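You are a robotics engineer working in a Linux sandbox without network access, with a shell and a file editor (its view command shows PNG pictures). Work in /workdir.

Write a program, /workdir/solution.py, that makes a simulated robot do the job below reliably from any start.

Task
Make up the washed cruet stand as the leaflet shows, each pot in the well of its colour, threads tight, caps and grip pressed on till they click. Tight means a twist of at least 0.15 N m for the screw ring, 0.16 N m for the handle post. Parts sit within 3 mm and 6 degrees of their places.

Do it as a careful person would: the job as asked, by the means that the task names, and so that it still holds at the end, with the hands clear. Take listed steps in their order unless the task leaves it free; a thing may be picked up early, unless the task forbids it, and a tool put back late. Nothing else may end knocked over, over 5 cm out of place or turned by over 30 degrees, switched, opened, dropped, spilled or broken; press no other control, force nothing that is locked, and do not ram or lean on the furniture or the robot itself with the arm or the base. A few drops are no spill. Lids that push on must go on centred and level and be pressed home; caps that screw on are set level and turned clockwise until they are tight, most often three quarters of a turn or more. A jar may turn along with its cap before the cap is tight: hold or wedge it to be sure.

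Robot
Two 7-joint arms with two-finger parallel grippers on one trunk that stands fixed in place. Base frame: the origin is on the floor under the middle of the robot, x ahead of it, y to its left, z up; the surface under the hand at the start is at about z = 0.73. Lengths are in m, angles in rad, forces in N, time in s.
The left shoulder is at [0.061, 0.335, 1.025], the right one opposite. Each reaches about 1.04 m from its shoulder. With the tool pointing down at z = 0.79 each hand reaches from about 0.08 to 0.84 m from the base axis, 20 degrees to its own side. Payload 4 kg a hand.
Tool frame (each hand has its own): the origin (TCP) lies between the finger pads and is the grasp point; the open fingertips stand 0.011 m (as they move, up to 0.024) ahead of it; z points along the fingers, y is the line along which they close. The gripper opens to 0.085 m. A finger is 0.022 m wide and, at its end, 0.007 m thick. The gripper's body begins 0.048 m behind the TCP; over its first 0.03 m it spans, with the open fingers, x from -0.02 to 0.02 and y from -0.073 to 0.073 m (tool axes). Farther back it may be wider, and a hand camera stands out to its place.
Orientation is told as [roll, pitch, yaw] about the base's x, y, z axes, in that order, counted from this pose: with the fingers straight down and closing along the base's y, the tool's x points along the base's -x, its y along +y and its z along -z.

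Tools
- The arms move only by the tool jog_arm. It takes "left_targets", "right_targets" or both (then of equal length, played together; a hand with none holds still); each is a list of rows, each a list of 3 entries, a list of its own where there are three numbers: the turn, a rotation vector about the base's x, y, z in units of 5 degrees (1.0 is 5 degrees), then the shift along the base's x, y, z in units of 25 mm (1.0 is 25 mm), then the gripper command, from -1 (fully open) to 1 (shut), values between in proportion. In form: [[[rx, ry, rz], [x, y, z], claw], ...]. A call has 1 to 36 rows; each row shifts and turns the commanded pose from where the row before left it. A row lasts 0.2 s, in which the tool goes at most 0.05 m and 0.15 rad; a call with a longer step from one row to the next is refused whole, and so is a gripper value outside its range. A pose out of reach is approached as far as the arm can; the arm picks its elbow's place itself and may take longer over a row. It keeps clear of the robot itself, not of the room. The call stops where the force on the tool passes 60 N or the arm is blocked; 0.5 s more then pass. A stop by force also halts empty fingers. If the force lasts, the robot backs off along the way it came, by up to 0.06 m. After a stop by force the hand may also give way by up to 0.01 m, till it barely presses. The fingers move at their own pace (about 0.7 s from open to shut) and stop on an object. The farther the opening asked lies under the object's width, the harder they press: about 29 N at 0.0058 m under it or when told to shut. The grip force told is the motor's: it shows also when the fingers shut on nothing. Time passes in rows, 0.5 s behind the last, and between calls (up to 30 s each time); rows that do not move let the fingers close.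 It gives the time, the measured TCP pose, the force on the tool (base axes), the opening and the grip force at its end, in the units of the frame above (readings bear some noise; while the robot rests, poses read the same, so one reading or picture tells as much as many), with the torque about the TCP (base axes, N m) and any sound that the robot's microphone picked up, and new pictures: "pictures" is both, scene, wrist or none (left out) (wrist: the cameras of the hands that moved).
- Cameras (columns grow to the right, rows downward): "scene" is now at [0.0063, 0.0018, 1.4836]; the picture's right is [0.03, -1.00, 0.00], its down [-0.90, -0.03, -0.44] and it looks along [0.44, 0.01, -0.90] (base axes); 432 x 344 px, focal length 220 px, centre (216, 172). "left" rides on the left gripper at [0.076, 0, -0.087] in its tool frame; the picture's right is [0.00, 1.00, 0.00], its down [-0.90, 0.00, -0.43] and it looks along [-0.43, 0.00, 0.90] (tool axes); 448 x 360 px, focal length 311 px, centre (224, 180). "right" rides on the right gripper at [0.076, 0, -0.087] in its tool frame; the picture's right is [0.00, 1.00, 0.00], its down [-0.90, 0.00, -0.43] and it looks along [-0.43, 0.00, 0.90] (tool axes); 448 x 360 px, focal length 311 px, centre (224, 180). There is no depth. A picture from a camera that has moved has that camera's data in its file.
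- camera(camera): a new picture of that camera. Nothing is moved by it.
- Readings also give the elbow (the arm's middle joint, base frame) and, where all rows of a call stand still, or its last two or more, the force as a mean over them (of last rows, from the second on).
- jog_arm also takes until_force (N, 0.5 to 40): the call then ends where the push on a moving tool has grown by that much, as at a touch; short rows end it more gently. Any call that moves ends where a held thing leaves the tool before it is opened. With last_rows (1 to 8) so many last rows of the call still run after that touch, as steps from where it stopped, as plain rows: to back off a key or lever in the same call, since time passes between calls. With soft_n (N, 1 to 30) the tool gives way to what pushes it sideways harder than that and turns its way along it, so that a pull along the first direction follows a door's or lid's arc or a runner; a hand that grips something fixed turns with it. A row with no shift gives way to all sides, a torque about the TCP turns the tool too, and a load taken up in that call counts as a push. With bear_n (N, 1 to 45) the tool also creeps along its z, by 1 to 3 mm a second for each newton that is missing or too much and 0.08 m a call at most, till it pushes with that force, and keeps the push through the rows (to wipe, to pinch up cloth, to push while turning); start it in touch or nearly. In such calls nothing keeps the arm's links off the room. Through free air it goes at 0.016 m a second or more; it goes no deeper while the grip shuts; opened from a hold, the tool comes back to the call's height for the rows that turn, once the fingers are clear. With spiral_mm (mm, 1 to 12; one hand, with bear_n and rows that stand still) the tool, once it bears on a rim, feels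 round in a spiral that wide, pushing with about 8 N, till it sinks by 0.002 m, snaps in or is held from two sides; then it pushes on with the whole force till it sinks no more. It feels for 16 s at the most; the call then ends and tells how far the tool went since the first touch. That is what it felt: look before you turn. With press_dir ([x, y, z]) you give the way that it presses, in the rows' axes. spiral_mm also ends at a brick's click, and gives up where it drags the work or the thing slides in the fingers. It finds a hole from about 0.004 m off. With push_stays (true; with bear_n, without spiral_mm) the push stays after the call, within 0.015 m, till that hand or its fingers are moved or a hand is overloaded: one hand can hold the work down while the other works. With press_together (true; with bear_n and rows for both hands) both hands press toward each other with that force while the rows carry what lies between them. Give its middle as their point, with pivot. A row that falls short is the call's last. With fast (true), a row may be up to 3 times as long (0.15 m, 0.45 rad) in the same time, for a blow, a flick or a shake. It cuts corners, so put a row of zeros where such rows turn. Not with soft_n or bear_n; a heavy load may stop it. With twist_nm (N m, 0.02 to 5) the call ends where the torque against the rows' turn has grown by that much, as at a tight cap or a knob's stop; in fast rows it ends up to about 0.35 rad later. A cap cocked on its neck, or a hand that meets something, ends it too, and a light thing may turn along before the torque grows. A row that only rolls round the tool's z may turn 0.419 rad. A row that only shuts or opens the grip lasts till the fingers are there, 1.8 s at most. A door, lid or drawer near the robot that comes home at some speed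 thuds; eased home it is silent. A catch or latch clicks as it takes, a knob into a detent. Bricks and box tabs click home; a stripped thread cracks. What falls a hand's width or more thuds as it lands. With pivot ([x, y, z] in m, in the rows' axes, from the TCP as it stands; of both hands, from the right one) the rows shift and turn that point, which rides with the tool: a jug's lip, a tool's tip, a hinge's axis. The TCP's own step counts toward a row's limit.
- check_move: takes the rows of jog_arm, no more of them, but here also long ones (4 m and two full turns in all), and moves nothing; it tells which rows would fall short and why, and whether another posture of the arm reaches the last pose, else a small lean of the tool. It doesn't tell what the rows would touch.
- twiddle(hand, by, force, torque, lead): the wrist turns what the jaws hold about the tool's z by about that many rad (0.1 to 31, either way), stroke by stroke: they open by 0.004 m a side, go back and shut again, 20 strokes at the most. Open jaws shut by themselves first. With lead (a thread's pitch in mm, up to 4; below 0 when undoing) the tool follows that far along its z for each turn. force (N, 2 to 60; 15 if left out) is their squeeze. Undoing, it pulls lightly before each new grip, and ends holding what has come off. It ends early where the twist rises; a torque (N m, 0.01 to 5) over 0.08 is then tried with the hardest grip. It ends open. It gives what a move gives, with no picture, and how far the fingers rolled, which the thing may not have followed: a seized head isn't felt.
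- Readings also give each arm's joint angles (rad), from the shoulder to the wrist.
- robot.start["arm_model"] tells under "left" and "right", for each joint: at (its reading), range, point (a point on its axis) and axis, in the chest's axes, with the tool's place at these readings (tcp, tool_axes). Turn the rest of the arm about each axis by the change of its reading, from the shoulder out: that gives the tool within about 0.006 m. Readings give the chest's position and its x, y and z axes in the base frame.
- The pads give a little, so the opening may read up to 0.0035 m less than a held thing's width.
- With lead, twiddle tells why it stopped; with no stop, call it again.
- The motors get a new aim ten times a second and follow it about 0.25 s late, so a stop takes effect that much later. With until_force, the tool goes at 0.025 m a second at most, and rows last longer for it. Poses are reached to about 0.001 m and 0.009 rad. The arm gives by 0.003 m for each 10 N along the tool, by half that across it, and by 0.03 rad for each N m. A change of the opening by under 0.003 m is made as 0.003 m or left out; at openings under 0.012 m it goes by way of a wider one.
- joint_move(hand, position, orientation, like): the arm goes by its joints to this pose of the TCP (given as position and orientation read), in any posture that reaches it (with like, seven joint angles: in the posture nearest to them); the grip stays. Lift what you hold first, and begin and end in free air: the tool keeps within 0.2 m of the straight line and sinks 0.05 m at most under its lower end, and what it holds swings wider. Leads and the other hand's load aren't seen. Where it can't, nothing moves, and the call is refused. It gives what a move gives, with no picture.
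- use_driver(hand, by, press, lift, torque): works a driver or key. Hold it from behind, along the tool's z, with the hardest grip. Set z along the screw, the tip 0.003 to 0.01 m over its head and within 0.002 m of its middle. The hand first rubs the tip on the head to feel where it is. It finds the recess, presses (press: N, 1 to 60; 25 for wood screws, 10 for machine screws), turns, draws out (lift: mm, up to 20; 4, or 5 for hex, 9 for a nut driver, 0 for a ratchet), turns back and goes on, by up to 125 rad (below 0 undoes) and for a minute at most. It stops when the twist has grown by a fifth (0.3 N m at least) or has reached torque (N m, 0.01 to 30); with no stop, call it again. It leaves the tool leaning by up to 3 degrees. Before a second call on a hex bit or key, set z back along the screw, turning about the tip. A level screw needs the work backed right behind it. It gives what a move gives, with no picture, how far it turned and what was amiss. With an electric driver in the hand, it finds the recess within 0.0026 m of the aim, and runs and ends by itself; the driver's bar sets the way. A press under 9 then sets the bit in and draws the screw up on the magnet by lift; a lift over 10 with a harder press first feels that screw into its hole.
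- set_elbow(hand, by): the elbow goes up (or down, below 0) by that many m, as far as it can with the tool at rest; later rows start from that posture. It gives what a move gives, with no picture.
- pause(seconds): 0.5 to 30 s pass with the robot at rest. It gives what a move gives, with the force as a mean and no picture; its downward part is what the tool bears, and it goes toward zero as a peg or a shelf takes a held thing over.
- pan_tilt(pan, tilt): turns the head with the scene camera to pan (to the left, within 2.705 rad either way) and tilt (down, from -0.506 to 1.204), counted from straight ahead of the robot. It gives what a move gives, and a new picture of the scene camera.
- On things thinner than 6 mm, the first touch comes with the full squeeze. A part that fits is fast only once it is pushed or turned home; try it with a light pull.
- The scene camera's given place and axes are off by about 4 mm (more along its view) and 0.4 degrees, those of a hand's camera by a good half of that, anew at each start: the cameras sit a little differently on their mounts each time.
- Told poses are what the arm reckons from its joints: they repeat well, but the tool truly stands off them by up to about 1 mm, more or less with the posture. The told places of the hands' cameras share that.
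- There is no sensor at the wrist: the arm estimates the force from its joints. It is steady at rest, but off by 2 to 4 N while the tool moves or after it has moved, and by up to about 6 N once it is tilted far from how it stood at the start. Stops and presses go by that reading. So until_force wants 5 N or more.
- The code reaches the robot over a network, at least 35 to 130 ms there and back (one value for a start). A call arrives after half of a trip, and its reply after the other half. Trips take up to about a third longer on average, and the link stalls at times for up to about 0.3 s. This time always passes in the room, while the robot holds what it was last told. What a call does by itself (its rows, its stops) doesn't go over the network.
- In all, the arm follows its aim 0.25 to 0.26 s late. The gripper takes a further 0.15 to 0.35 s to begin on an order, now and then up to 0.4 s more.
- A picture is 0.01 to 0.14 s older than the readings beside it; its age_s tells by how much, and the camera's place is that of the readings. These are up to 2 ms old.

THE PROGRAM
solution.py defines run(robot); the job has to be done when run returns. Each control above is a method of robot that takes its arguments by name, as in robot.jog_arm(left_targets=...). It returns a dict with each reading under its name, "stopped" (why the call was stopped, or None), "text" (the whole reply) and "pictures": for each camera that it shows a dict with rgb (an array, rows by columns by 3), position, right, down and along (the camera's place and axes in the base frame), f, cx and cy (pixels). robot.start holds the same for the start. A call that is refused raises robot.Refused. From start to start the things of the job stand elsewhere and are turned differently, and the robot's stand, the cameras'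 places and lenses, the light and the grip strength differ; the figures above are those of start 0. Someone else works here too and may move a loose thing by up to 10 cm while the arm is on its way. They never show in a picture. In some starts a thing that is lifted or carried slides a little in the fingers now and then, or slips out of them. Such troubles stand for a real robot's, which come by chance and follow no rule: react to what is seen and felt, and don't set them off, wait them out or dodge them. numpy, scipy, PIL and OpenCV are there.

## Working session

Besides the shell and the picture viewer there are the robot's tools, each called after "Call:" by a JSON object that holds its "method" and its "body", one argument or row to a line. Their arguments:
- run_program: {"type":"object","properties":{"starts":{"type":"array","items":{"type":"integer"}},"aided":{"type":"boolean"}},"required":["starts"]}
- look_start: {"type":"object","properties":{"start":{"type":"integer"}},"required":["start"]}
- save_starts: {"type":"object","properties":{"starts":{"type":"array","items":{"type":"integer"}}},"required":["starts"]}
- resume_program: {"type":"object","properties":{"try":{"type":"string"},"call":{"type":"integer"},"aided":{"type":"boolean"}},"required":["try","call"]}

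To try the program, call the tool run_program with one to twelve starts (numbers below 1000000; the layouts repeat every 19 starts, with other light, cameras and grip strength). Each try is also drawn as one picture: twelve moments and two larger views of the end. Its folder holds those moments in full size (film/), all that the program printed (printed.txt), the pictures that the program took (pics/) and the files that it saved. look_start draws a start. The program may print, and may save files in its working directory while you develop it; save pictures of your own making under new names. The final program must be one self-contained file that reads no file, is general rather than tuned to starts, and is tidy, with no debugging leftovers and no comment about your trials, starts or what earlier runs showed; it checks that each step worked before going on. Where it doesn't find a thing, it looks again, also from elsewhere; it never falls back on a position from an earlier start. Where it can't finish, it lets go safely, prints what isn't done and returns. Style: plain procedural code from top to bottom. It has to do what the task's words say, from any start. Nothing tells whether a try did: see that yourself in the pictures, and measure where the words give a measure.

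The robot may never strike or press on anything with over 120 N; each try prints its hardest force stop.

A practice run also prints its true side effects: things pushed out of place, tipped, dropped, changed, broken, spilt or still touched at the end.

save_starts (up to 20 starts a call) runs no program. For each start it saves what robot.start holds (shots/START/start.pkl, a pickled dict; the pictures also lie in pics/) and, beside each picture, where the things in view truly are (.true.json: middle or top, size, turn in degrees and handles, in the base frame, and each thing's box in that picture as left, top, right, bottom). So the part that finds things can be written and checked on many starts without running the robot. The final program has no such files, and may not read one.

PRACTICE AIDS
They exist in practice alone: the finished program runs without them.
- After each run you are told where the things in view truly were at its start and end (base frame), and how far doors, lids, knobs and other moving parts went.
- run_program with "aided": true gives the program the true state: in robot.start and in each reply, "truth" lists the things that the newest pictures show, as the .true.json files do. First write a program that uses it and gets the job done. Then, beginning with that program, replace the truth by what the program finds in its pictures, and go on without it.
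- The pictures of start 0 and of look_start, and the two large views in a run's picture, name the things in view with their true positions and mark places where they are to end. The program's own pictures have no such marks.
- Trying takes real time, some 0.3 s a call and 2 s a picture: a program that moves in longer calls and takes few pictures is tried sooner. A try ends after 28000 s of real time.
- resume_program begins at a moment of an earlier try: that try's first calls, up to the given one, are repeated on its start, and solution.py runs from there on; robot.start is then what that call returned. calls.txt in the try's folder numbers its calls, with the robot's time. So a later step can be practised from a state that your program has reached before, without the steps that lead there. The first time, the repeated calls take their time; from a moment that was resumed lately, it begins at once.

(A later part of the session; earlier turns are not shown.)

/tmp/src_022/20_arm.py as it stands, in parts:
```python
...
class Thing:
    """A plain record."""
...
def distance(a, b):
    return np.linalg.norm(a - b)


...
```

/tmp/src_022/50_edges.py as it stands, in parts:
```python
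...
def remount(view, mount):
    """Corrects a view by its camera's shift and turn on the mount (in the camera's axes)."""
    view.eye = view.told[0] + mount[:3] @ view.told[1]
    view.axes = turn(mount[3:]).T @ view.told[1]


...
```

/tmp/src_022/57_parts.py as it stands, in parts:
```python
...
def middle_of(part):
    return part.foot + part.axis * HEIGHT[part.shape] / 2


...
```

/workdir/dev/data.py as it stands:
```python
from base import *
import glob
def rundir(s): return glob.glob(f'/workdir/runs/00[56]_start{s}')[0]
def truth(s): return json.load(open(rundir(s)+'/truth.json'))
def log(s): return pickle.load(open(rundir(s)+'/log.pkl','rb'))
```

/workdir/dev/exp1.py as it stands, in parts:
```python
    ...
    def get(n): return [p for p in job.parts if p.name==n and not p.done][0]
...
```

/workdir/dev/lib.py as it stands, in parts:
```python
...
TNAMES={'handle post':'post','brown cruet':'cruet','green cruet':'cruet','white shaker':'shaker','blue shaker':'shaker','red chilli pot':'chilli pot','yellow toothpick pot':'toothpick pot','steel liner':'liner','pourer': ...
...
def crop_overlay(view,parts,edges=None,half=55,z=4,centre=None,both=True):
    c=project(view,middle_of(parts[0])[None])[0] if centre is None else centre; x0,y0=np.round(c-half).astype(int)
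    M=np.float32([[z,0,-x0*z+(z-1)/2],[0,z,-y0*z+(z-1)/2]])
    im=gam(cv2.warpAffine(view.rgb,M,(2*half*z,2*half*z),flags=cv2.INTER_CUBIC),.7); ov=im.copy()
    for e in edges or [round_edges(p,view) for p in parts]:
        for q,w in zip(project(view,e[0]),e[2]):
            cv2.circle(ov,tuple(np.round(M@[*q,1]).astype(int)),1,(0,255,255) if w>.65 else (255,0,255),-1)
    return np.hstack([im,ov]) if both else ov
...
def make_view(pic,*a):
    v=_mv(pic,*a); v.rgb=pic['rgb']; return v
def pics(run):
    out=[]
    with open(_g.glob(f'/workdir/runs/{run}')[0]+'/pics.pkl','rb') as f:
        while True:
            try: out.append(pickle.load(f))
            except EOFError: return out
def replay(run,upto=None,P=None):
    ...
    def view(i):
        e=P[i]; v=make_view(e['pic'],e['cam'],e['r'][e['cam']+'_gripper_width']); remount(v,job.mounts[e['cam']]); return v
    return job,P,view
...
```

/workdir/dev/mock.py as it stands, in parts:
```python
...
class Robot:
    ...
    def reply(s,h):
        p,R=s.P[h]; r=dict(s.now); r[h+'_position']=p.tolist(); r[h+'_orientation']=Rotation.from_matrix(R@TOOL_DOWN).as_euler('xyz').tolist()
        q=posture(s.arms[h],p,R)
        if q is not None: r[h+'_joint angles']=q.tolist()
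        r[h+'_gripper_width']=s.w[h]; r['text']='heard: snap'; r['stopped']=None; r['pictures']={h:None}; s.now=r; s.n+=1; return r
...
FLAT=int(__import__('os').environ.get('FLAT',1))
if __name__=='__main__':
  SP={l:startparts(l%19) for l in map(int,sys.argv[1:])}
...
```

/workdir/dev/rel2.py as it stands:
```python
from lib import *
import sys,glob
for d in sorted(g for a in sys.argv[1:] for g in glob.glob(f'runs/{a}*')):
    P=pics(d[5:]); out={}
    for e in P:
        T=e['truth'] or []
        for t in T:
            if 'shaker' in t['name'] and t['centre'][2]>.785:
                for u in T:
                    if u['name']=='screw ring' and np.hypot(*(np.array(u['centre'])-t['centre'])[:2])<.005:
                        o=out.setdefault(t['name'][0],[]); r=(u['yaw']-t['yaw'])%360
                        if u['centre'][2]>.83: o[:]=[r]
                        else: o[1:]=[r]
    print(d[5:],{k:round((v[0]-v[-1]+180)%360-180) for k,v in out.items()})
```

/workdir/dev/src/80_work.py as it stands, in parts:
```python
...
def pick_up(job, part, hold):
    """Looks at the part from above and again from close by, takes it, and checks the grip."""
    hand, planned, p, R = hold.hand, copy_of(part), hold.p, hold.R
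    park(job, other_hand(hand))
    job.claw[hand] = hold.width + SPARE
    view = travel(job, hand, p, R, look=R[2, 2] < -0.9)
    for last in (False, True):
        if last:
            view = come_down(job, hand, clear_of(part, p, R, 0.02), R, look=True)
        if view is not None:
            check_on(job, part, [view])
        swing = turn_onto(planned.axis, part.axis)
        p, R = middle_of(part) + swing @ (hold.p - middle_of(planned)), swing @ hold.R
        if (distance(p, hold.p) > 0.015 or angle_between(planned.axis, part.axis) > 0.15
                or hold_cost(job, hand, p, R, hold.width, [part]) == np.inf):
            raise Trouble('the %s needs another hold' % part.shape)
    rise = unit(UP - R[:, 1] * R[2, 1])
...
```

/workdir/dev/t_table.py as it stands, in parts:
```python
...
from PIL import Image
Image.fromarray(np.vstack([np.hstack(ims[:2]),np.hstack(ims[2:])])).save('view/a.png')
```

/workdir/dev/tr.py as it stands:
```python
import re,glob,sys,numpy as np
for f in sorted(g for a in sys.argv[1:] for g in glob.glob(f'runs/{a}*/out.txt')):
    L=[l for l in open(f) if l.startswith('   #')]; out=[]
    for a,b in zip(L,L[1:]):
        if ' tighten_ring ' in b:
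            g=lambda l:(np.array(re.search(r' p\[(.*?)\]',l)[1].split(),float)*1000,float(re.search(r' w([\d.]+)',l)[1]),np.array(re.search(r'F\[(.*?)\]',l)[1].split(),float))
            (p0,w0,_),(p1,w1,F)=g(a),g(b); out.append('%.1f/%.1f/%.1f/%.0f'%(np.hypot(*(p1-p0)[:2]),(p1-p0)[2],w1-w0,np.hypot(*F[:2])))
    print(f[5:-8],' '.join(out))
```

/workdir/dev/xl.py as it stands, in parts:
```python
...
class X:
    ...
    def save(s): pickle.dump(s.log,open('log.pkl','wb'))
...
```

Call:
{"method": "run_program", "body": {
  "starts": [95,97,100,103,105,107,108,113],
  "aided": true
}}

```text
start 95: the program ran to its end; ended at 3483 s after 1183 calls; force stops 0; side effects: cruet pepper on the floor; cruet grip on the floor; cruet pepper was dropped, not set down; cruet vinegar was dropped, not set down; cruet picks was dropped, not set down; cruet salt was dropped, not set down; picture: runs/025_start95/film.png
truly, at the start (base frame, m): cruet tray middle [0.47, -0.01, 0.755], turned -90.0 degrees; brown cruet middle [0.326, 0.097, 0.783], turned -77.0 degrees; pourer middle [0.51, 0.257, 0.754], turned -16.0 degrees; green cruet middle [0.368, 0.298, 0.783], turned -173.0 degrees; pourer middle [0.427, 0.436, 0.754], turned 38.0 degrees; white shaker middle [0.667, -0.353, 0.75], turned 86.0 degrees; sifter middle [0.347, -0.209, 0.745], turned -110.0 degrees; blue shaker middle [0.301, -0.309, 0.771], turned -134.0 degrees; sifter middle [0.632, -0.412, 0.742], turned -39.0 degrees; red chilli pot middle [0.514, 0.44, 0.76], turned 0.0 degrees; steel liner middle [0.539, 0.197, 0.764], turned 94.0 degrees; red lid middle [0.349, 0.461, 0.749], turned -16.0 degrees; yellow toothpick pot middle [0.366, -0.312, 0.768], turned -85.0 degrees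; dust cap middle [0.598, 0.395, 0.757], turned 85.0 degrees; dust cap middle [0.283, 0.398, 0.757], turned -118.0 degrees; screw ring middle [0.283, -0.231, 0.748], turned 131.0 degrees
truly, at the end (base frame, m): cruet tray middle [0.471, -0.012, 0.755], turned -91.0 degrees; brown cruet middle [0.512, 0.073, 0.801], turned 148.0 degrees; green cruet middle [0.51, -0.097, 0.801], turned -62.0 degrees; white shaker middle [0.433, 0.098, 0.789], turned -127.0 degrees; sifter middle [0.377, -0.086, 0.753], turned 33.0 degrees; red chilli pot middle [0.43, -0.116, 0.778], turned 1.0 degrees; steel liner middle [0.43, -0.116, 0.787], turned 41.0 degrees; red lid middle [0.43, -0.117, 0.82], turned -12.0 degrees; yellow toothpick pot middle [0.431, -0.041, 0.786], turned 26.0 degrees; dust cap middle [0.512, 0.073, 0.855], turned 91.0 degrees; dust cap middle [0.51, -0.097, 0.855], turned -119.0 degrees; screw ring middle [0.313, -0.166, 0.748], turned 141.0 degrees; screw ring middle [0.433, 0.098, 0.823], turned 69.0 degrees; yellow cap middle [0.431, -0.041, 0.814], turned -29.0 degrees; handle post middle [0.511, -0.013, 0.83], turned -87.0 degrees
FAILED blue shaker #206
FAILED brown grip #998

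start 97: the program ran to its end; ended at 1420 s after 533 calls; force stops 0; side effects: none; picture: runs/025_start97/film.png
truly, at the start (base frame, m): cruet tray middle [0.479, -0.069, 0.755], turned -95.0 degrees; brown cruet middle [0.578, 0.203, 0.783], turned -14.0 degrees; pourer middle [0.569, 0.134, 0.754], turned 143.0 degrees; green cruet middle [0.47, 0.397, 0.783], turned -85.0 degrees; white shaker middle [0.5, -0.444, 0.771], turned -113.0 degrees; sifter middle [0.386, -0.516, 0.745], turned -34.0 degrees; blue shaker middle [0.602, -0.467, 0.771], turned -19.0 degrees; sifter middle [0.622, -0.287, 0.745], turned -4.0 degrees; red chilli pot middle [0.569, 0.356, 0.76], turned -84.0 degrees; steel liner middle [0.317, 0.388, 0.764], turned 74.0 degrees; red lid middle [0.351, 0.289, 0.752], turned 143.0 degrees; yellow toothpick pot middle [0.612, -0.112, 0.768], turned 36.0 degrees; dust cap middle [0.519, 0.132, 0.757], turned -174.0 degrees; dust cap middle [0.293, 0.138, 0.757], turned 105.0 degrees; screw ring middle [0.327, -0.123, 0.748], turned -131.0 degrees; screw ring middle [0.468, -0.361, 0.748], turned 40.0 degrees
truly, at the end (base frame, m): cruet tray middle [0.48, -0.069, 0.755], turned -95.0 degrees; brown cruet middle [0.528, 0.012, 0.801], turned -14.0 degrees; green cruet middle [0.513, -0.157, 0.801], turned 97.0 degrees; white shaker middle [0.45, 0.043, 0.789], turned -49.0 degrees; blue shaker middle [0.445, -0.028, 0.789], turned 35.0 degrees; sifter middle [0.444, -0.028, 0.822], turned 60.0 degrees; red chilli pot middle [0.432, -0.169, 0.778], turned -140.0 degrees; red lid middle [0.431, -0.168, 0.82], turned 139.0 degrees; yellow toothpick pot middle [0.438, -0.095, 0.786], turned 20.0 degrees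; dust cap middle [0.513, -0.157, 0.855], turned -173.0 degrees; dust cap middle [0.528, 0.012, 0.855], turned 102.0 degrees; screw ring middle [0.445, -0.028, 0.823], turned -68.0 degrees; screw ring middle [0.45, 0.043, 0.823], turned 89.0 degrees; yellow cap middle [0.438, -0.095, 0.814], turned 173.0 degrees; handle post middle [0.52, -0.072, 0.83], turned -90.0 degrees; wooden grip middle [0.52, -0.072, 0.91], turned 114.0 degrees

start 100: the program ran to its end; ended at 3552 s after 1173 calls; force stops 0; side effects: cruet pourer1 on the floor; picture: runs/025_start100/film.png
truly, at the start (base frame, m): cruet tray middle [0.557, 0.078, 0.755], turned -25.0 degrees; brown cruet middle [0.515, 0.267, 0.783], turned -3.0 degrees; pourer middle [0.599, 0.449, 0.754], turned 41.0 degrees; green cruet middle [0.687, 0.33, 0.783], turned -115.0 degrees; white shaker middle [0.59, -0.153, 0.771], turned -177.0 degrees; blue shaker middle [0.501, -0.411, 0.771], turned -61.0 degrees; sifter middle [0.598, -0.429, 0.741], turned -166.0 degrees; red chilli pot middle [0.679, 0.463, 0.76], turned -80.0 degrees; steel liner middle [0.539, 0.476, 0.764], turned 68.0 degrees; red lid middle [0.529, 0.361, 0.752], turned 85.0 degrees; yellow toothpick pot middle [0.66, -0.106, 0.768], turned -20.0 degrees; dust cap middle [0.433, 0.286, 0.757], turned -48.0 degrees; dust cap middle [0.44, 0.378, 0.757], turned 117.0 degrees; screw ring middle [0.409, -0.363, 0.748], turned -12.0 degrees; screw ring middle [0.647, -0.237, 0.748], turned -178.0 degrees; yellow cap middle [0.433, -0.146, 0.745], turned 67.0 degrees
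truly, at the end (base frame, m): cruet tray middle [0.558, 0.078, 0.755], turned -26.0 degrees; brown cruet middle [0.5, 0.151, 0.801], turned -62.0 degrees; green cruet middle [0.652, 0.077, 0.801], turned -81.0 degrees; white shaker middle [0.444, 0.09, 0.789], turned -100.0 degrees; blue shaker middle [0.507, 0.06, 0.789], turned 30.0 degrees; sifter middle [0.506, 0.06, 0.822], turned 153.0 degrees; red chilli pot middle [0.635, -0.004, 0.778], turned -91.0 degrees; steel liner middle [0.634, -0.004, 0.787], turned -103.0 degrees; red lid middle [0.574, -0.136, 0.752], turned -68.0 degrees; yellow toothpick pot middle [0.569, 0.03, 0.786], turned -50.0 degrees; dust cap middle [0.652, 0.077, 0.855], turned -48.0 degrees; dust cap middle [0.44, 0.378, 0.757], turned 117.0 degrees; screw ring middle [0.444, 0.09, 0.823], turned 31.0 degrees; screw ring middle [0.507, 0.06, 0.823], turned -113.0 degrees; yellow cap middle [0.569, 0.029, 0.814], turned 109.0 degrees; handle post middle [0.576, 0.114, 0.83], turned -91.0 degrees
FAILED steel pourer #254
FAILED red lid #633

start 103: the program ran to its end; ended at 1968 s after 737 calls; force stops 0; side effects: none; picture: runs/025_start103/film.png
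truly, at the start (base frame, m): cruet tray middle [0.42, -0.01, 0.755], turned -90.0 degrees; brown cruet middle [0.315, 0.272, 0.783], turned 72.0 degrees; green cruet middle [0.559, 0.313, 0.783], turned 70.0 degrees; white shaker middle [0.57, -0.344, 0.771], turned 82.0 degrees; sifter middle [0.55, -0.097, 0.745], turned -11.0 degrees; blue shaker middle [0.555, -0.469, 0.771], turned -163.0 degrees; sifter middle [0.324, -0.302, 0.745], turned -122.0 degrees; red chilli pot middle [0.446, 0.365, 0.76], turned -1.0 degrees; steel liner middle [0.407, 0.252, 0.764], turned 81.0 degrees; red lid middle [0.337, 0.187, 0.752], turned -112.0 degrees; yellow toothpick pot middle [0.368, -0.466, 0.768], turned -106.0 degrees; dust cap middle [0.392, 0.449, 0.757], turned -107.0 degrees; dust cap middle [0.353, 0.395, 0.757], turned 98.0 degrees; screw ring middle [0.55, -0.277, 0.748], turned -87.0 degrees; screw ring middle [0.302, -0.116, 0.748], turned 175.0 degrees; yellow cap middle [0.277, -0.184, 0.745], turned -68.0 degrees
truly, at the end (base frame, m): cruet tray middle [0.418, -0.011, 0.755], turned -92.0 degrees; brown cruet middle [0.46, 0.073, 0.801], turned 71.0 degrees; green cruet middle [0.455, -0.096, 0.801], turned -172.0 degrees; white shaker middle [0.382, 0.098, 0.789], turned -164.0 degrees; sifter middle [0.379, 0.028, 0.822], turned 55.0 degrees; blue shaker middle [0.379, 0.029, 0.789], turned -107.0 degrees; red chilli pot middle [0.376, -0.114, 0.778], turned -1.0 degrees; steel liner middle [0.376, -0.114, 0.787], turned 109.0 degrees; red lid middle [0.376, -0.113, 0.82], turned -145.0 degrees; yellow toothpick pot middle [0.377, -0.041, 0.786], turned -116.0 degrees; dust cap middle [0.46, 0.073, 0.855], turned -101.0 degrees; dust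 cap middle [0.455, -0.096, 0.855], turned 99.0 degrees; screw ring middle [0.379, 0.029, 0.823], turned -34.0 degrees; screw ring middle [0.382, 0.098, 0.823], turned -166.0 degrees; yellow cap middle [0.377, -0.041, 0.814], turned -77.0 degrees; handle post middle [0.458, -0.012, 0.83], turned -92.0 degrees

start 105: the program ran to its end; ended at 2069 s after 723 calls; force stops 0; side effects: none; picture: runs/025_start105/film.png
truly, at the start (base frame, m): cruet tray middle [0.52, -0.01, 0.755], turned -90.0 degrees; brown cruet middle [0.435, 0.193, 0.783], turned -144.0 degrees; green cruet middle [0.637, 0.233, 0.783], turned -87.0 degrees; pourer middle [0.483, 0.311, 0.754], turned -70.0 degrees; white shaker middle [0.439, -0.201, 0.771], turned -84.0 degrees; sifter middle [0.372, -0.081, 0.745], turned -140.0 degrees; blue shaker middle [0.343, -0.15, 0.771], turned -26.0 degrees; sifter middle [0.526, -0.419, 0.745], turned -50.0 degrees; red chilli pot middle [0.563, 0.393, 0.76], turned 141.0 degrees; steel liner middle [0.379, 0.119, 0.764], turned 78.0 degrees; red lid middle [0.438, 0.398, 0.752], turned -70.0 degrees; yellow toothpick pot middle [0.469, -0.459, 0.768], turned -112.0 degrees; dust cap middle [0.365, 0.239, 0.757], turned 88.0 degrees; dust cap middle [0.535, 0.212, 0.757], turned 77.0 degrees; screw ring middle [0.385, -0.421, 0.748], turned -81.0 degrees; screw ring middle [0.645, -0.356, 0.748], turned 31.0 degrees
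truly, at the end (base frame, m): cruet tray middle [0.521, -0.01, 0.755], turned -90.0 degrees; brown cruet middle [0.562, 0.075, 0.801], turned 47.0 degrees; green cruet middle [0.561, -0.095, 0.801], turned -91.0 degrees; white shaker middle [0.482, 0.099, 0.789], turned 52.0 degrees; blue shaker middle [0.481, 0.029, 0.789], turned 18.0 degrees; red chilli pot middle [0.48, -0.113, 0.778], turned -52.0 degrees; steel liner middle [0.48, -0.113, 0.787], turned 78.0 degrees; red lid middle [0.48, -0.114, 0.82], turned -120.0 degrees; yellow toothpick pot middle [0.481, -0.04, 0.786], turned -123.0 degrees; dust cap middle [0.562, 0.075, 0.855], turned 88.0 degrees; dust cap middle [0.561, -0.095, 0.855], turned 47.0 degrees; screw ring middle [0.481, 0.029, 0.823], turned -30.0 degrees; screw ring middle [0.482, 0.099, 0.823], turned 149.0 degrees; yellow cap middle [0.482, -0.041, 0.823], turned 179.0 degrees; handle post middle [0.561, -0.01, 0.83], turned -90.0 degrees; wooden grip middle [0.561, -0.01, 0.91], turned 167.0 degrees
FAILED yellow cap #671

start 107: the program ran to its end; ended at 1952 s after 724 calls; force stops 0; side effects: cruet lid broken; picture: runs/025_start107/film.png
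truly, at the start (base frame, m): cruet tray middle [0.47, -0.01, 0.755], turned -90.0 degrees; brown cruet middle [0.603, -0.009, 0.783], turned 113.0 degrees; pourer middle [0.338, 0.276, 0.754], turned 134.0 degrees; green cruet middle [0.407, 0.284, 0.783], turned -88.0 degrees; pourer middle [0.544, 0.194, 0.754], turned -16.0 degrees; white shaker middle [0.377, -0.323, 0.771], turned 34.0 degrees; sifter middle [0.323, -0.389, 0.745], turned 149.0 degrees; blue shaker middle [0.608, -0.16, 0.771], turned -37.0 degrees; sifter middle [0.498, -0.214, 0.745], turned -112.0 degrees; red chilli pot middle [0.552, 0.438, 0.76], turned -25.0 degrees; steel liner middle [0.408, 0.463, 0.761], turned 146.0 degrees; red lid middle [0.32, 0.376, 0.752], turned -113.0 degrees; yellow toothpick pot middle [0.584, -0.397, 0.768], turned -73.0 degrees; dust cap middle [0.486, 0.289, 0.757], turned 179.0 degrees; dust cap middle [0.299, -0.038, 0.757], turned 158.0 degrees; screw ring middle [0.458, -0.442, 0.748], turned 159.0 degrees
truly, at the end (base frame, m): cruet tray middle [0.47, -0.01, 0.755], turned -90.0 degrees; brown cruet middle [0.512, 0.075, 0.801], turned 113.0 degrees; green cruet middle [0.51, -0.095, 0.801], turned -168.0 degrees; white shaker middle [0.431, 0.099, 0.789], turned 97.0 degrees; blue shaker middle [0.431, 0.029, 0.789], turned 38.0 degrees; sifter middle [0.467, -0.051, 0.763], turned -134.0 degrees; red chilli pot middle [0.431, -0.114, 0.778], turned -84.0 degrees; steel liner middle [0.431, -0.113, 0.787], turned 115.0 degrees; red lid middle [-9.044, 13.298, -59.992], turned 104.0 degrees; yellow toothpick pot middle [0.43, -0.04, 0.786], turned -72.0 degrees; dust cap middle [0.51, -0.095, 0.855], turned 179.0 degrees; dust cap middle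 [0.512, 0.075, 0.855], turned 55.0 degrees; screw ring middle [0.458, -0.442, 0.748], turned 159.0 degrees; screw ring middle [0.431, 0.029, 0.823], turned -42.0 degrees; yellow cap middle [0.43, -0.04, 0.814], turned -161.0 degrees; handle post middle [0.51, -0.01, 0.83], turned -87.0 degrees
FAILED steel sifter #346
FAILED red lid #690

start 108: the program ran to its end; ended at 2533 s after 903 calls; force stops 0; side effects: none; picture: runs/025_start108/film.png
truly, at the start (base frame, m): cruet tray middle [0.443, -0.038, 0.755], turned 93.0 degrees; brown cruet middle [0.532, 0.169, 0.783], turned -14.0 degrees; pourer middle [0.322, 0.134, 0.754], turned -66.0 degrees; green cruet middle [0.387, 0.457, 0.753], turned 5.0 degrees; pourer middle [0.272, 0.0, 0.754], turned 124.0 degrees; white shaker middle [0.557, -0.466, 0.771], turned 62.0 degrees; sifter middle [0.284, -0.152, 0.745], turned -155.0 degrees; blue shaker middle [0.424, -0.51, 0.771], turned 1.0 degrees; sifter middle [0.276, -0.455, 0.745], turned 97.0 degrees; red chilli pot middle [0.481, 0.274, 0.76], turned 9.0 degrees; steel liner middle [0.347, 0.326, 0.764], turned 104.0 degrees; red lid middle [0.333, 0.237, 0.752], turned 69.0 degrees; yellow toothpick pot middle [0.443, -0.275, 0.768], turned 19.0 degrees; dust cap middle [0.251, 0.154, 0.757], turned 36.0 degrees; dust cap middle [0.241, 0.243, 0.757], turned 89.0 degrees; screw ring middle [0.585, -0.391, 0.745], turned 178.0 degrees
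truly, at the end (base frame, m): cruet tray middle [0.444, -0.037, 0.755], turned 93.0 degrees; brown cruet middle [0.408, -0.123, 0.801], turned -13.0 degrees; green cruet middle [0.399, 0.046, 0.801], turned -128.0 degrees; white shaker middle [0.49, -0.143, 0.789], turned 89.0 degrees; sifter middle [0.455, 0.038, 0.769], turned -106.0 degrees; blue shaker middle [0.486, -0.072, 0.789], turned 79.0 degrees; sifter middle [0.487, -0.072, 0.822], turned -178.0 degrees; red chilli pot middle [0.479, 0.069, 0.778], turned -48.0 degrees; steel liner middle [0.479, 0.069, 0.787], turned 64.0 degrees; red lid middle [0.48, 0.069, 0.82], turned 69.0 degrees; yellow toothpick pot middle [0.484, -0.005, 0.786], turned 18.0 degrees; dust cap middle [0.399, 0.046, 0.855], turned 36.0 degrees; dust cap middle [0.408, -0.123, 0.855], turned 89.0 degrees; screw ring middle [0.525, -0.46, 0.748], turned 178.0 degrees; screw ring middle [0.486, -0.072, 0.823], turned -112.0 degrees; yellow cap middle [0.481, -0.002, 0.823], turned 158.0 degrees
FAILED steel sifter #322
FAILED yellow cap #632

start 113: the program ran to its end; ended at 2583 s after 902 calls; force stops 0; side effects: cruet liner is still touched; picture: runs/025_start113/film.png
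truly, at the start (base frame, m): cruet tray middle [0.42, -0.06, 0.755], turned -90.0 degrees; brown cruet middle [0.547, 0.142, 0.783], turned 37.0 degrees; pourer middle [0.535, 0.432, 0.744], turned 26.0 degrees; green cruet middle [0.565, 0.236, 0.783], turned 35.0 degrees; pourer middle [0.403, 0.392, 0.754], turned -33.0 degrees; white shaker middle [0.379, -0.507, 0.771], turned 111.0 degrees; sifter middle [0.232, -0.214, 0.745], turned 4.0 degrees; blue shaker middle [0.481, -0.312, 0.771], turned -169.0 degrees; sifter middle [0.263, -0.146, 0.745], turned 51.0 degrees; red chilli pot middle [0.459, 0.134, 0.76], turned -67.0 degrees; steel liner middle [0.237, 0.221, 0.764], turned 141.0 degrees; red lid middle [0.265, 0.064, 0.752], turned -14.0 degrees; yellow toothpick pot middle [0.44, -0.256, 0.768], turned -173.0 degrees; dust cap middle [0.238, 0.438, 0.747], turned 7.0 degrees; dust cap middle [0.246, 0.309, 0.757], turned 140.0 degrees; screw ring middle [0.299, -0.043, 0.748], turned 126.0 degrees
truly, at the end (base frame, m): cruet tray middle [0.42, -0.061, 0.755], turned -91.0 degrees; brown cruet middle [0.461, 0.023, 0.801], turned 37.0 degrees; pourer middle [0.478, -0.224, 0.751], turned -3.0 degrees; green cruet middle [0.459, -0.147, 0.801], turned 172.0 degrees; white shaker middle [0.382, 0.047, 0.789], turned 155.0 degrees; sifter middle [0.382, -0.023, 0.822], turned 62.0 degrees; blue shaker middle [0.382, -0.023, 0.789], turned -80.0 degrees; sifter middle [0.294, -0.136, 0.745], turned 172.0 degrees; red chilli pot middle [0.38, -0.165, 0.778], turned -71.0 degrees; steel liner middle [0.19, 0.183, 0.742], turned 103.0 degrees; red lid middle [0.265, 0.064, 0.752], turned -14.0 degrees; yellow toothpick pot middle [0.381, -0.091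, 0.786], turned -161.0 degrees; dust cap middle [0.238, 0.438, 0.747], turned 7.0 degrees; dust cap middle [0.459, -0.147, 0.855], turned 139.0 degrees; screw ring middle [0.382, -0.023, 0.823], turned 175.0 degrees; screw ring middle [0.584, -0.329, 0.746], turned 117.0 degrees
FAILED steel liner #274
FAILED steel pourer #503
FAILED steel sifter #660
```

```bash
cd /workdir
for d in runs/025*; do echo "$d: drops $(grep -c '^DROP' $d/out.txt) | $(grep '^RESULT' $d/out.txt | awk '{t=$(NF-1)+0; if ($(NF-2)=="False" || t>200) printf "%s; ", $0}' | sed 's/RESULT //g')"; done; cut -c1-150 /tmp/mock1.txt | grep -v '| OK' | head -5; python3 dev/rel2.py 025; python3 dev/tr.py 025; grep -h '^!!' runs/025*/out.txt | cut -c1-90| sort | uniq -c | sort -rn | head -30
```

```text
runs/025_start100: drops 10 | steel post - True 211s #21; steel pourer dropped False 302s #254; red lid - False 1644s #633; 
runs/025_start103: drops 13 | steel post dropped True 240s #30; black ring dropped True 207s #478; brown grip dropped True 215s #577; 
runs/025_start105: drops 10 | steel post - True 211s #24; steel sifter dropped True 312s #370; black ring - True 290s #544; yellow cap dropped False 145s #671; 
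runs/025_start107: drops 10 | steel post - True 205s #24; steel sifter - False 472s #346; red lid - False 0s #690; 
runs/025_start108: drops 11 | steel sifter dropped False 456s #322; black ring dropped True 211s #501; yellow cap dropped False 844s #632; 
runs/025_start113: drops 9 | steel post dropped True 236s #24; steel liner dropped False 667s #274; steel pourer dropped False 375s #503; steel sifter - False 361s #660; 
runs/025_start95: drops 13 | steel post dropped True 240s #30; blue shaker dropped False 1442s #206; brown grip dropped False 334s #998; 
runs/025_start97: drops 11 | steel post - True 201s #21; 
025_start100 {'b': 10, 'w': 10}
025_start103 {'b': 13, 'w': 0}
025_start105 {'b': 12, 'w': 0}
025_start107 {'b': 11}
025_start108 {'b': -1}
025_start113 {'b': 12}
025_start95 {'w': 11}
025_start97 {'b': 11, 'w': 0}
025_start100 2.3/-0.5/-2.9/7 2.9/-0.6/0.6/6 2.5/-0.5/0.6/6 2.1/-0.3/0.6/6 2.8/-0.6/0.6/8 2.1/-0.5/0.6/8
025_start103 1.8/-0.4/-3.6/7 2.2/-0.5/-1.2/6 1.9/-0.2/-4.4/6 2.2/-0.4/-4.0/7 2.6/-0.6/-2.4/4 0.9/-2.0/5.2/6
025_start105 2.0/-0.2/-2.1/9 2.1/-0.3/-3.6/12 1.6/-0.4/-3.4/9 2.9/-3.5/15.6/6 5.3/-1.3/23.9/1 2.4/-0.5/-2.1/11 3.2/-0.8/-1.8/10 2.1/-0.5/-3.6/8
025_start107 1.8/-0.9/0.0/7 3.3/-0.9/-1.9/8 1.8/-1.6/1.7/9
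025_start108 2.3/-0.6/-0.6/8 3.0/-0.3/-3.4/7 3.4/-1.3/1.2/6
025_start113 0.6/-0.9/-1.7/10 2.2/-0.5/-1.8/9 5.1/-2.6/6.5/5
025_start95 2.3/-0.4/-2.8/7 2.4/-0.8/1.8/8 2.2/-0.5/-2.7/9
025_start97 2.6/-0.7/-3.2/7 2.5/-0.2/-4.8/8 2.6/-0.6/-2.0/10 2.8/-0.8/-1.6/8 3.0/-1.0/-0.6/8 3.6/-0.6/-3.6/9
     87 !! trouble: test drop
     21 !! trouble: there is no free place for the cap
     16 !! trouble: the lid does not go onto its seat
     16 !! trouble: neither hand has room to take the lid
     15 !! trouble: the left hand fell short
     14 !! trouble: the liner has been moved
     11 !! trouble: the shaker has been moved
      9 !! trouble: the cap does not go onto its seat
      8 !! trouble: the sifter needs another hold
      8 !! the cruet stand is made up
      5 !! trouble: the fingers met something on their way to the grip
      3 !! trouble: the shaker needs another hold
      3 !! trouble: the fingers missed the sifter
      2 !! trouble: the sifter is not where it was taken to be
      2 !! trouble: the sifter has been moved
      2 !! trouble: the shaker is not where it was taken to be
      2 !! trouble: the right hand fell short
      2 !! trouble: neither hand has room to take the shaker
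      1 !! trouble: the right hand was stopped: stopped (right hand): the held thing left the tool
      1 !! trouble: the pourer has been moved
      1 !! trouble: the place for the cruet is not free
      1 !! trouble: the liner needs another hold
      1 !! trouble: the grip needs another hold
      1 !! trouble: the fingertips slid off the ring
      1 !! trouble: the dust cap needs another hold
      1 !! trouble: the chilli pot needs another hold
```

```bash
cd /workdir; cat > dev/brief.sh <<'E'
# brief.sh run from-pattern n : non-call log lines after the first match
grep -v '^   #' runs/$1/out.txt | grep -A$3 -m${4:-1} -E "$2" | grep -v 'follow_tray\|first_look' | sed 's/est-true/e/; s/ yaw [-0-9.]*//' | cut -c1-${W:-190}
E
bash dev/brief.sh 025_start100 'STEP steel liner' 16; echo; bash dev/brief.sh 025_start105 'STEP yellow cap' 20
```

```text
STEP steel liner red
 choose_hold: steel liner [539.5 476.4 738.0] sh 0.62 sc 4.6 tilt 0.0/0.0 e [0.5 0.4 0.0] left cost 0.5 polar None tool 0 
 settle: steel liner [539.5 476.4 738.3] sh 0.66 sc 5.1 tilt 0.0/0.0 e [0.5 0.4 0.3] 
 settle: steel liner [539.7 476.5 738.3] sh 0.63 sc 4.7 tilt 0.0/0.0 e [0.7 0.5 0.3] 
DROP steel liner row 6 from [539.6 476.5 738.3] at [547.4 436.5 989.5]
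!! trouble: test drop
 take_stock: gone [] changed ['steel liner [484.4 288.8 759.3] sh 0.53 sc 2.6 tilt 87.8/90.0 e [0.6 0.1 0.3] by False'] 2.8s
 settle: steel liner [484.9 288.7 759.5] sh 0.54 sc 2.6 tilt 87.6/90.0 e [1.0 -0.1 0.5] 
 choose_hold: steel liner [484.9 288.7 759.5] sh 0.54 sc 2.6 tilt 87.6/90.0 e [1.0 -0.1 0.5] right cost 3.3 polar 0.25 tool 18 
 settle: steel liner [484.9 288.7 759.0] sh 0.46 sc 1.7 tilt 87.2/90.0 e [0.9 0.0 0.3] 
 settle: steel liner [484.3 288.5 757.9] sh 0.45 sc 1.7 tilt 87.7/90.0 e [0.1 -0.3 -1.1] 
 fit_in_hand: True [0.47, 0.39, 0.48, 0.4, 0.27] liner grip [25.6 -0.8 18.5] ax 71.1 tilt 26.7/152.0 e [-1.4 0.2 -0.5] 
 choose_hold: steel liner [453.0 -254.7 738.0] sh 0.45 sc 0.0 tilt 0.0/180.0 e [-2.0 -1.7 0.0] right cost 0.2 polar None tool 0 
 settle: steel liner [455.3 -252.0 737.8] sh 0.43 sc 2.1 tilt 0.0/180.0 e [0.3 1.0 -0.2] 
 settle: steel liner [455.2 -252.1 737.3] sh 0.42 sc 2.0 tilt 0.0/180.0 e [0.2 0.9 -0.7] 
 fit_in_hand: True [0.61, 0.51, 0.37, 0.15, 0.12] liner grip [-1.7 -0.4 64.3] ax -1.1 tilt 1.0/180.0 e [-0.1 0.7 -0.6] 

STEP yellow cap yellow
 choose_hold: yellow cap [652.6 -468.3 737.4] sh 0.61 sc 3.1 tilt 0.0 right cost 0.8 polar None tool 0 
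 settle: yellow cap [652.3 -468.2 740.0] sh 0.56 sc 2.9 tilt 0.0 
 settle: yellow cap [652.4 -467.8 739.1] sh 0.52 sc 2.6 tilt 0.0 
DROP yellow cap row 3 from [652.5 -467.8 739.1] at [652.5 -467.8 891.9]
!! trouble: test drop
 take_stock: gone [] changed ['yellow cap [755.7 -529.4 729.8] sh 0.68 sc 4.2 tilt 0.0 by False'] 0.5s
 choose_hold: yellow cap [755.7 -529.4 729.8] sh 0.68 sc 4.2 tilt 0.0 right cost 0.6 polar None tool 0 
 settle: yellow cap [755.8 -529.1 729.7] sh 0.65 sc 3.9 tilt 0.0 
 settle: yellow cap [755.9 -529.3 729.8] sh 0.64 sc 3.8 tilt 0.0 
 fit_in_hand: True [0.75, 0.55, 0.58, 0.47, 0.54] cap grip [0.3 -0.1 27.3] ax -0.9 tilt 0.9 
 fit_in_hand: True [0.54, 0.5, 0.46, 0.34, 0.36] cap grip [-0.4 -0.1 27.2] ax -1.4 tilt 0.6 
 fit_in_hand: True [0.72, 0.62, 0.63, 0.5, 0.53] cap grip [0.5 0.1 24.4] ax -1.6 tilt 0.2 
 fit_in_hand: True [0.52, 0.36, 0.46, 0.31, 0.37] cap grip [0.5 -0.1 24.3] ax -2.1 tilt 0.6 
 fit_in_hand: True [0.73, 0.52, 0.6, 0.5, 0.49] cap grip [0.4 0.4 24.3] ax -2.4 tilt 0.2 
 fit_in_hand: True [0.44, 0.28, 0.43, 0.29, 0.37] cap grip [0.7 0.2 24.3] ax -2.5 tilt 0.4 
```

```bash
cd /workdir; sed -n 75,232p dev/src/50_edges.py; cat dev/mont.py
```

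```text
@lru_cache(maxsize=None)
def outline(shape, polar, away):
    """A shape's edges in its own frame, as seen from an eye in its x-z plane."""
    profile = np.array(PROFILES[shape], float)
    eye = 1000 * (HEIGHT[shape] / 2 * UP + away * turn_y(polar) @ UP)
    sides = np.diff(profile, axis=0)
    lengths, sides = np.hypot(*sides.T), unit(sides)
    marks = []
    for (r, z), before, after in zip(profile[1:], sides, sides[1:]):
        a = np.linspace(0, 2 * np.pi, max(8, int(np.pi * r)), endpoint=False)
        faces = [dz * (eye[0] * np.cos(a) - r) - dr * (eye[2] - z) > 0
                 for dr, dz in (before, after)]
        rim = (faces[0] != faces[1]) & (before[0] * after[1] > before[1] * after[0])
        crease = faces[0] & faces[1] & (before @ after < 0.8)
        marks += [(r, z, t, -np.sin(t), np.cos(t), 0, w)
                  for t, w in zip(a, rim + 0.6 * crease) if w > 0]
    for (r, z), (dr, dz), length in zip(profile, sides, lengths):
        if dz > 0.05 and abs(dz * r + dr * (eye[2] - z)) < dz * eye[0]:
            a = np.arccos((dz * r + dr * (eye[2] - z)) / (dz * eye[0]))
            marks += [(r + dr * s, z + dz * s, t, dr * np.cos(t), dr * np.sin(t), dz, 1)
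                      for t in (a, -a) for s in np.arange(1, length, 2)]
    marks = np.array(marks)
    r, z, a = marks[:, :3].T
    points, tangents = np.c_[r * np.cos(a), r * np.sin(a), z], marks[:, 3:6]
    sight = unit(eye - points)
    rays = points[:, None] + sight[:, None] * np.arange(1.0, 80, 1.5)[:, None]
    inside = sample(solid(shape), 4 * np.dstack([np.hypot(rays[..., 0], rays[..., 1]),
                                                 rays[..., 2] + 2]))
    weights = marks[:, 6] * np.linalg.norm(np.cross(sight, tangents), axis=1)
    shows = ~inside.any(axis=1)
    return points[shows] / 1000, tangents[shows], weights[shows]


def round_edges(thing, view):
    to_eye = view.eye - thing.foot - thing.axis * HEIGHT[thing.shape] / 2
    x = unit(to_eye - thing.axis * (thing.axis @ to_eye) + 1e-7)
    frame = np.array([x, np.cross(thing.axis, x), thing.axis])
    polar = (np.floor(angle_between(unit(to_eye), thing.axis) / 0.06) + 0.5) * 0.06
    away = 1.5 ** np.round(np.log(np.linalg.norm(to_eye)) / np.log(1.5))
    points, tangents, weights = outline(thing.shape, min(polar, 3.1), away)
    return thing.foot + points @ frame, tangents @ frame, weights


def joined(edges):
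    return tuple(np.concatenate(arrays) for arrays in zip(*edges))


def frame_edges(corners, slab, spacing):
    """The sides of a closed frame, given by its corners about a slab's foot."""
    corners = slab.foot + np.array(corners) @ turn_z(slab.yaw).T
    edges = []
    for a, b in zip(corners, np.roll(corners, -1, axis=0)):
        points = np.linspace(a, b, int(np.linalg.norm(b - a) / spacing) + 2)[1:-1]
        edges.append((points, np.tile(unit(b - a), (len(points), 1)), np.ones(len(points))))
    return joined(edges)


def unhidden(edges, view, things):
    """Those of the edges that none of the things stands in front of."""
    points = edges[0]
    shows = sample(view.free, project(view, points)) > 0.9
    for thing in things:
        start, way = points - thing.foot, view.eye - points
        height, rise = start @ thing.axis, way @ thing.axis + 1e-9
        start, way = start - np.outer(height, thing.axis), way - np.outer(rise, thing.axis)
        nearest = -(start * way).sum(axis=1) / ((way * way).sum(axis=1) + 1e-12)
        for r, lo, hi in drums(thing.shape):
            ends = np.clip(np.sort([(lo - height) / rise, (hi - height) / rise], axis=0), 0.015, 1)
            passing = start + way * np.clip(nearest, *ends)[:, None]
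            shows &= (ends[0] == ends[1]) | ((passing ** 2).sum(axis=1) > (r + 0.001) ** 2)
    return tuple(a[shows] for a in edges)


def normals(view, points, tangents):
    """Pixels of edge points, the edges' normals there, and those in the edge field's terms."""
    pixels = project(view, points)
    t = unit(project(view, points + 1e-4 * tangents) - pixels)
    n = np.c_[t[:, 1], -t[:, 0]]
    return pixels, n, np.c_[n[:, 0] ** 2 - n[:, 1] ** 2, 2 * n[:, 0] * n[:, 1]]


def scan(view, edges, shifts):
    """How well the edges match the picture at each of many shifts."""
    points, tangents, weights = edges
    if not len(points):
        return np.zeros(len(shifts))
    pattern = np.c_[normals(view, points, tangents)[2], np.full(len(points), -0.25)]
    q = ((points - view.eye) @ view.axes.T).astype(np.float32)
    s = (shifts @ view.axes.T).astype(np.float32)
    scale = np.float32(view.f) / np.maximum(s[:, 2:] + q[:, 2], np.float32(0.01))
    u, v = [(s[:, k:k + 1] + q[:, k]) * scale + np.float32(view.centre[k]) for k in (0, 1)]
    found = cv2.remap(view.soft, u, v, cv2.INTER_NEAREST).reshape(len(shifts), -1)
    return found @ (pattern * weights[:, None]).astype(np.float32).ravel()


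def grid(half_x, half_y, step):
    x, y = [step * np.arange(-int(h / step), int(h / step) + 1) for h in (half_x, half_y)]
    return np.array([(a, b, 0) for a in x for b in y])


def edge_offsets(view, points, tangents, reach):
    """Looks across each edge point for the picture's edge. Gives how many pixels off it lies,
    how clear it is, and how the point's pixel goes across the edge per metre of shift."""
    pixels, n, pattern = normals(view, points, tangents)
    steps = np.arange(-reach - 1, reach + 1.1, 0.5)
    line = pixels[:, None] + n[:, None] * steps[:, None]
    values = sample(view.image, line)
    slope = np.linalg.norm(values[:, 2:] - values[:, :-2], axis=2)
    clear = np.maximum(0, (sample(view.field, line[:, 2:-2])[..., :2] * pattern[:, None]).sum(2))
    a, b, c = slope[:, :-2], slope[:, 1:-1], slope[:, 2:]
    clear *= (b >= a) & (b > c)
    offsets = steps[2:-2] + 0.25 * np.clip((a - c) / np.minimum(a - 2 * b + c, -1e-6), -1, 1)
    best = np.arange(len(points)), np.argmax(
        clear * b ** 0.3 * np.exp(-(steps[2:-2] / reach) ** 2), axis=1)
    q = (points - view.eye) @ view.axes.T
    pull = np.c_[n, -(n * q[:, :2]).sum(axis=1) / q[:, 2]] @ view.axes * view.f / q[:, 2:]
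    return offsets[best], clear[best], pull


def robust_step(rows, offsets, weights, spread, sofar, reach):
    """One step of a fit that keeps near its start by the given spreads and heeds no outliers."""
    step = np.zeros(len(spread))
    for softness in (reach, reach / 2, reach / 3):
        w = weights / (1 + ((offsets - rows @ step) / softness) ** 2) / 2
        step = np.linalg.solve(rows.T @ (rows * w[:, None]) + np.diag(spread ** -2.0),
                               rows.T @ (w * offsets) - sofar / spread ** 2)
    return step


def matched_share(view, pull, matched, weights):
    """The share of edges that are matched, heeding most the direction that is matched worst."""
    n = unit(pull @ view.axes[:2].T)
    by_direction = np.linalg.solve((n.T * weights) @ n + 0.3 * np.eye(2), (n.T * matched) @ n)
    return (matched.sum() / weights.sum() + np.linalg.eigvals(by_direction).real.min()) / 2


def align(sights, pivot, spread, reaches):
    """The shift and the turn about the pivot that lay edges on their pictures; sights are pairs
    of a view and edges. Also gives the share of the edges that is matched, and their weight."""
    move, spread = np.zeros(6), np.array(spread) + 1e-7
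    sights = [(view, edges) for view, edges in sights if len(edges[0]) > 3]
    if not sights:
        return move, 0.0, 0.0
    for reach in reaches + (None,):
        R, found = turn(move[3:]), []
        for view, (points, tangents, weights) in sights:
            arms = (points - pivot) @ R.T
            offsets, clear, pull = edge_offsets(view, pivot + move[:3] + arms, tangents @ R.T,
                                                reach or 2)
            found.append((np.c_[pull, np.cross(arms, pull)], offsets, clear * weights))
        if reach:
            move += robust_step(*joined(found), spread, move, reach)
    totals = np.array([edges[2].sum() for _, edges in sights])
    shares = [matched_share(view, rows[:, :3], clear * np.exp(-(offsets / 1.4) ** 2), edges[2])
              for (view, edges), (rows, offsets, clear) in zip(sights, found)]
    return move, shares @ totals / totals.sum(), totals.sum()
import numpy as np, cv2
from PIL import Image
def mont(ims,cols,fn,labels=None):
    h=max(i.shape[0] for i in ims); w=max(i.shape[1] for i in ims); rows=(len(ims)+cols-1)//cols
    W=np.zeros((rows*h,cols*w,3),np.uint8)
    for k,i in enumerate(ims):
        i=np.ascontiguousarray(i).copy()
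        if i.ndim==2: i=np.dstack([i]*3)
        if labels: cv2.putText(i,str(labels[k]),(2,12),cv2.FONT_HERSHEY_SIMPLEX,0.42,(255,255,0),1,cv2.LINE_AA)
        W[k//cols*h:k//cols*h+i.shape[0],k%cols*w:k%cols*w+i.shape[1]]=i
    Image.fromarray(W).save(fn)
def gam(i,g=0.6): return (255*(i/255.)**g).astype(np.uint8)
```

```bash
cd /workdir; cat > dev/t_flip.py <<'E'
from lib import *
# crops of every pick_up view of cup-like parts in the drop runs
def cases(runs,shapes):
    for run in runs:
        P=pics(run)
        for i,e in enumerate(P[:-1]):
            if e['who'] not in('pick_up','come_down') or e['cam']=='scene': continue
            st=e['state']; p=np.array(e['r'][e['cam']+'_position'])
            if any(d['held'] for d in st['parts']): continue
            L=[(j,d) for j,d in enumerate(st['parts']) if d['foot'] is not None and d['step'] is None]
            j,d=min(L,key=lambda jd:distance(jd[1]['foot'][:2],p[:2]))
            if d['shape'] not in shapes or distance(d['foot'][:2],p[:2])>.06: continue
            d2=P[i+1]['state']['parts'][j]; d=d2 if d2['foot'] is not None and d2['step'] is None else d
            v=make_view(e['pic'],e['cam'],e['r'][e['cam']+'_gripper_width']); remount(v,st['mounts'][e['cam']])
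            part=Thing(shape=d['shape'],foot=d['foot'],axis=d['axis'])
            T=[t for t in e['truth'] or [] if TNAMES.get(t['name'])==d['shape'] and distance(np.array(t['centre']),middle_of(part))<.02]
            yield run,e['n'],e['who'],v,part,T[0]['tilt'] if T else None
if __name__=='__main__':
    ims=[]
    for run,n,who,v,part,tilt in cases(['025_start100','025_start105','025_start108'],('liner','cap')):
        if who!='come_down' and len(ims)%3: continue
        h=int(.04*v.f/distance(v.eye,middle_of(part))); im=cv2.resize(crop_overlay(v,[part],half=h,z=3,both=False,edges=[(np.zeros((0,3)),None,[])]),(160,160))
        cv2.putText(im,'%s %d %s'%(run[-3:],n,tilt),(2,10),0,.35,(0,255,0)); ims.append(im)
    ims=ims[:32]; ims+=[0*ims[0]]*(-len(ims)%8)
    from PIL import Image
    Image.fromarray(np.vstack([np.hstack(ims[k:k+8]) for k in range(0,len(ims),8)])).save('view/a.png')
E
rm -f view/*.png; python3 dev/t_flip.py
```

```text
(no output)
```

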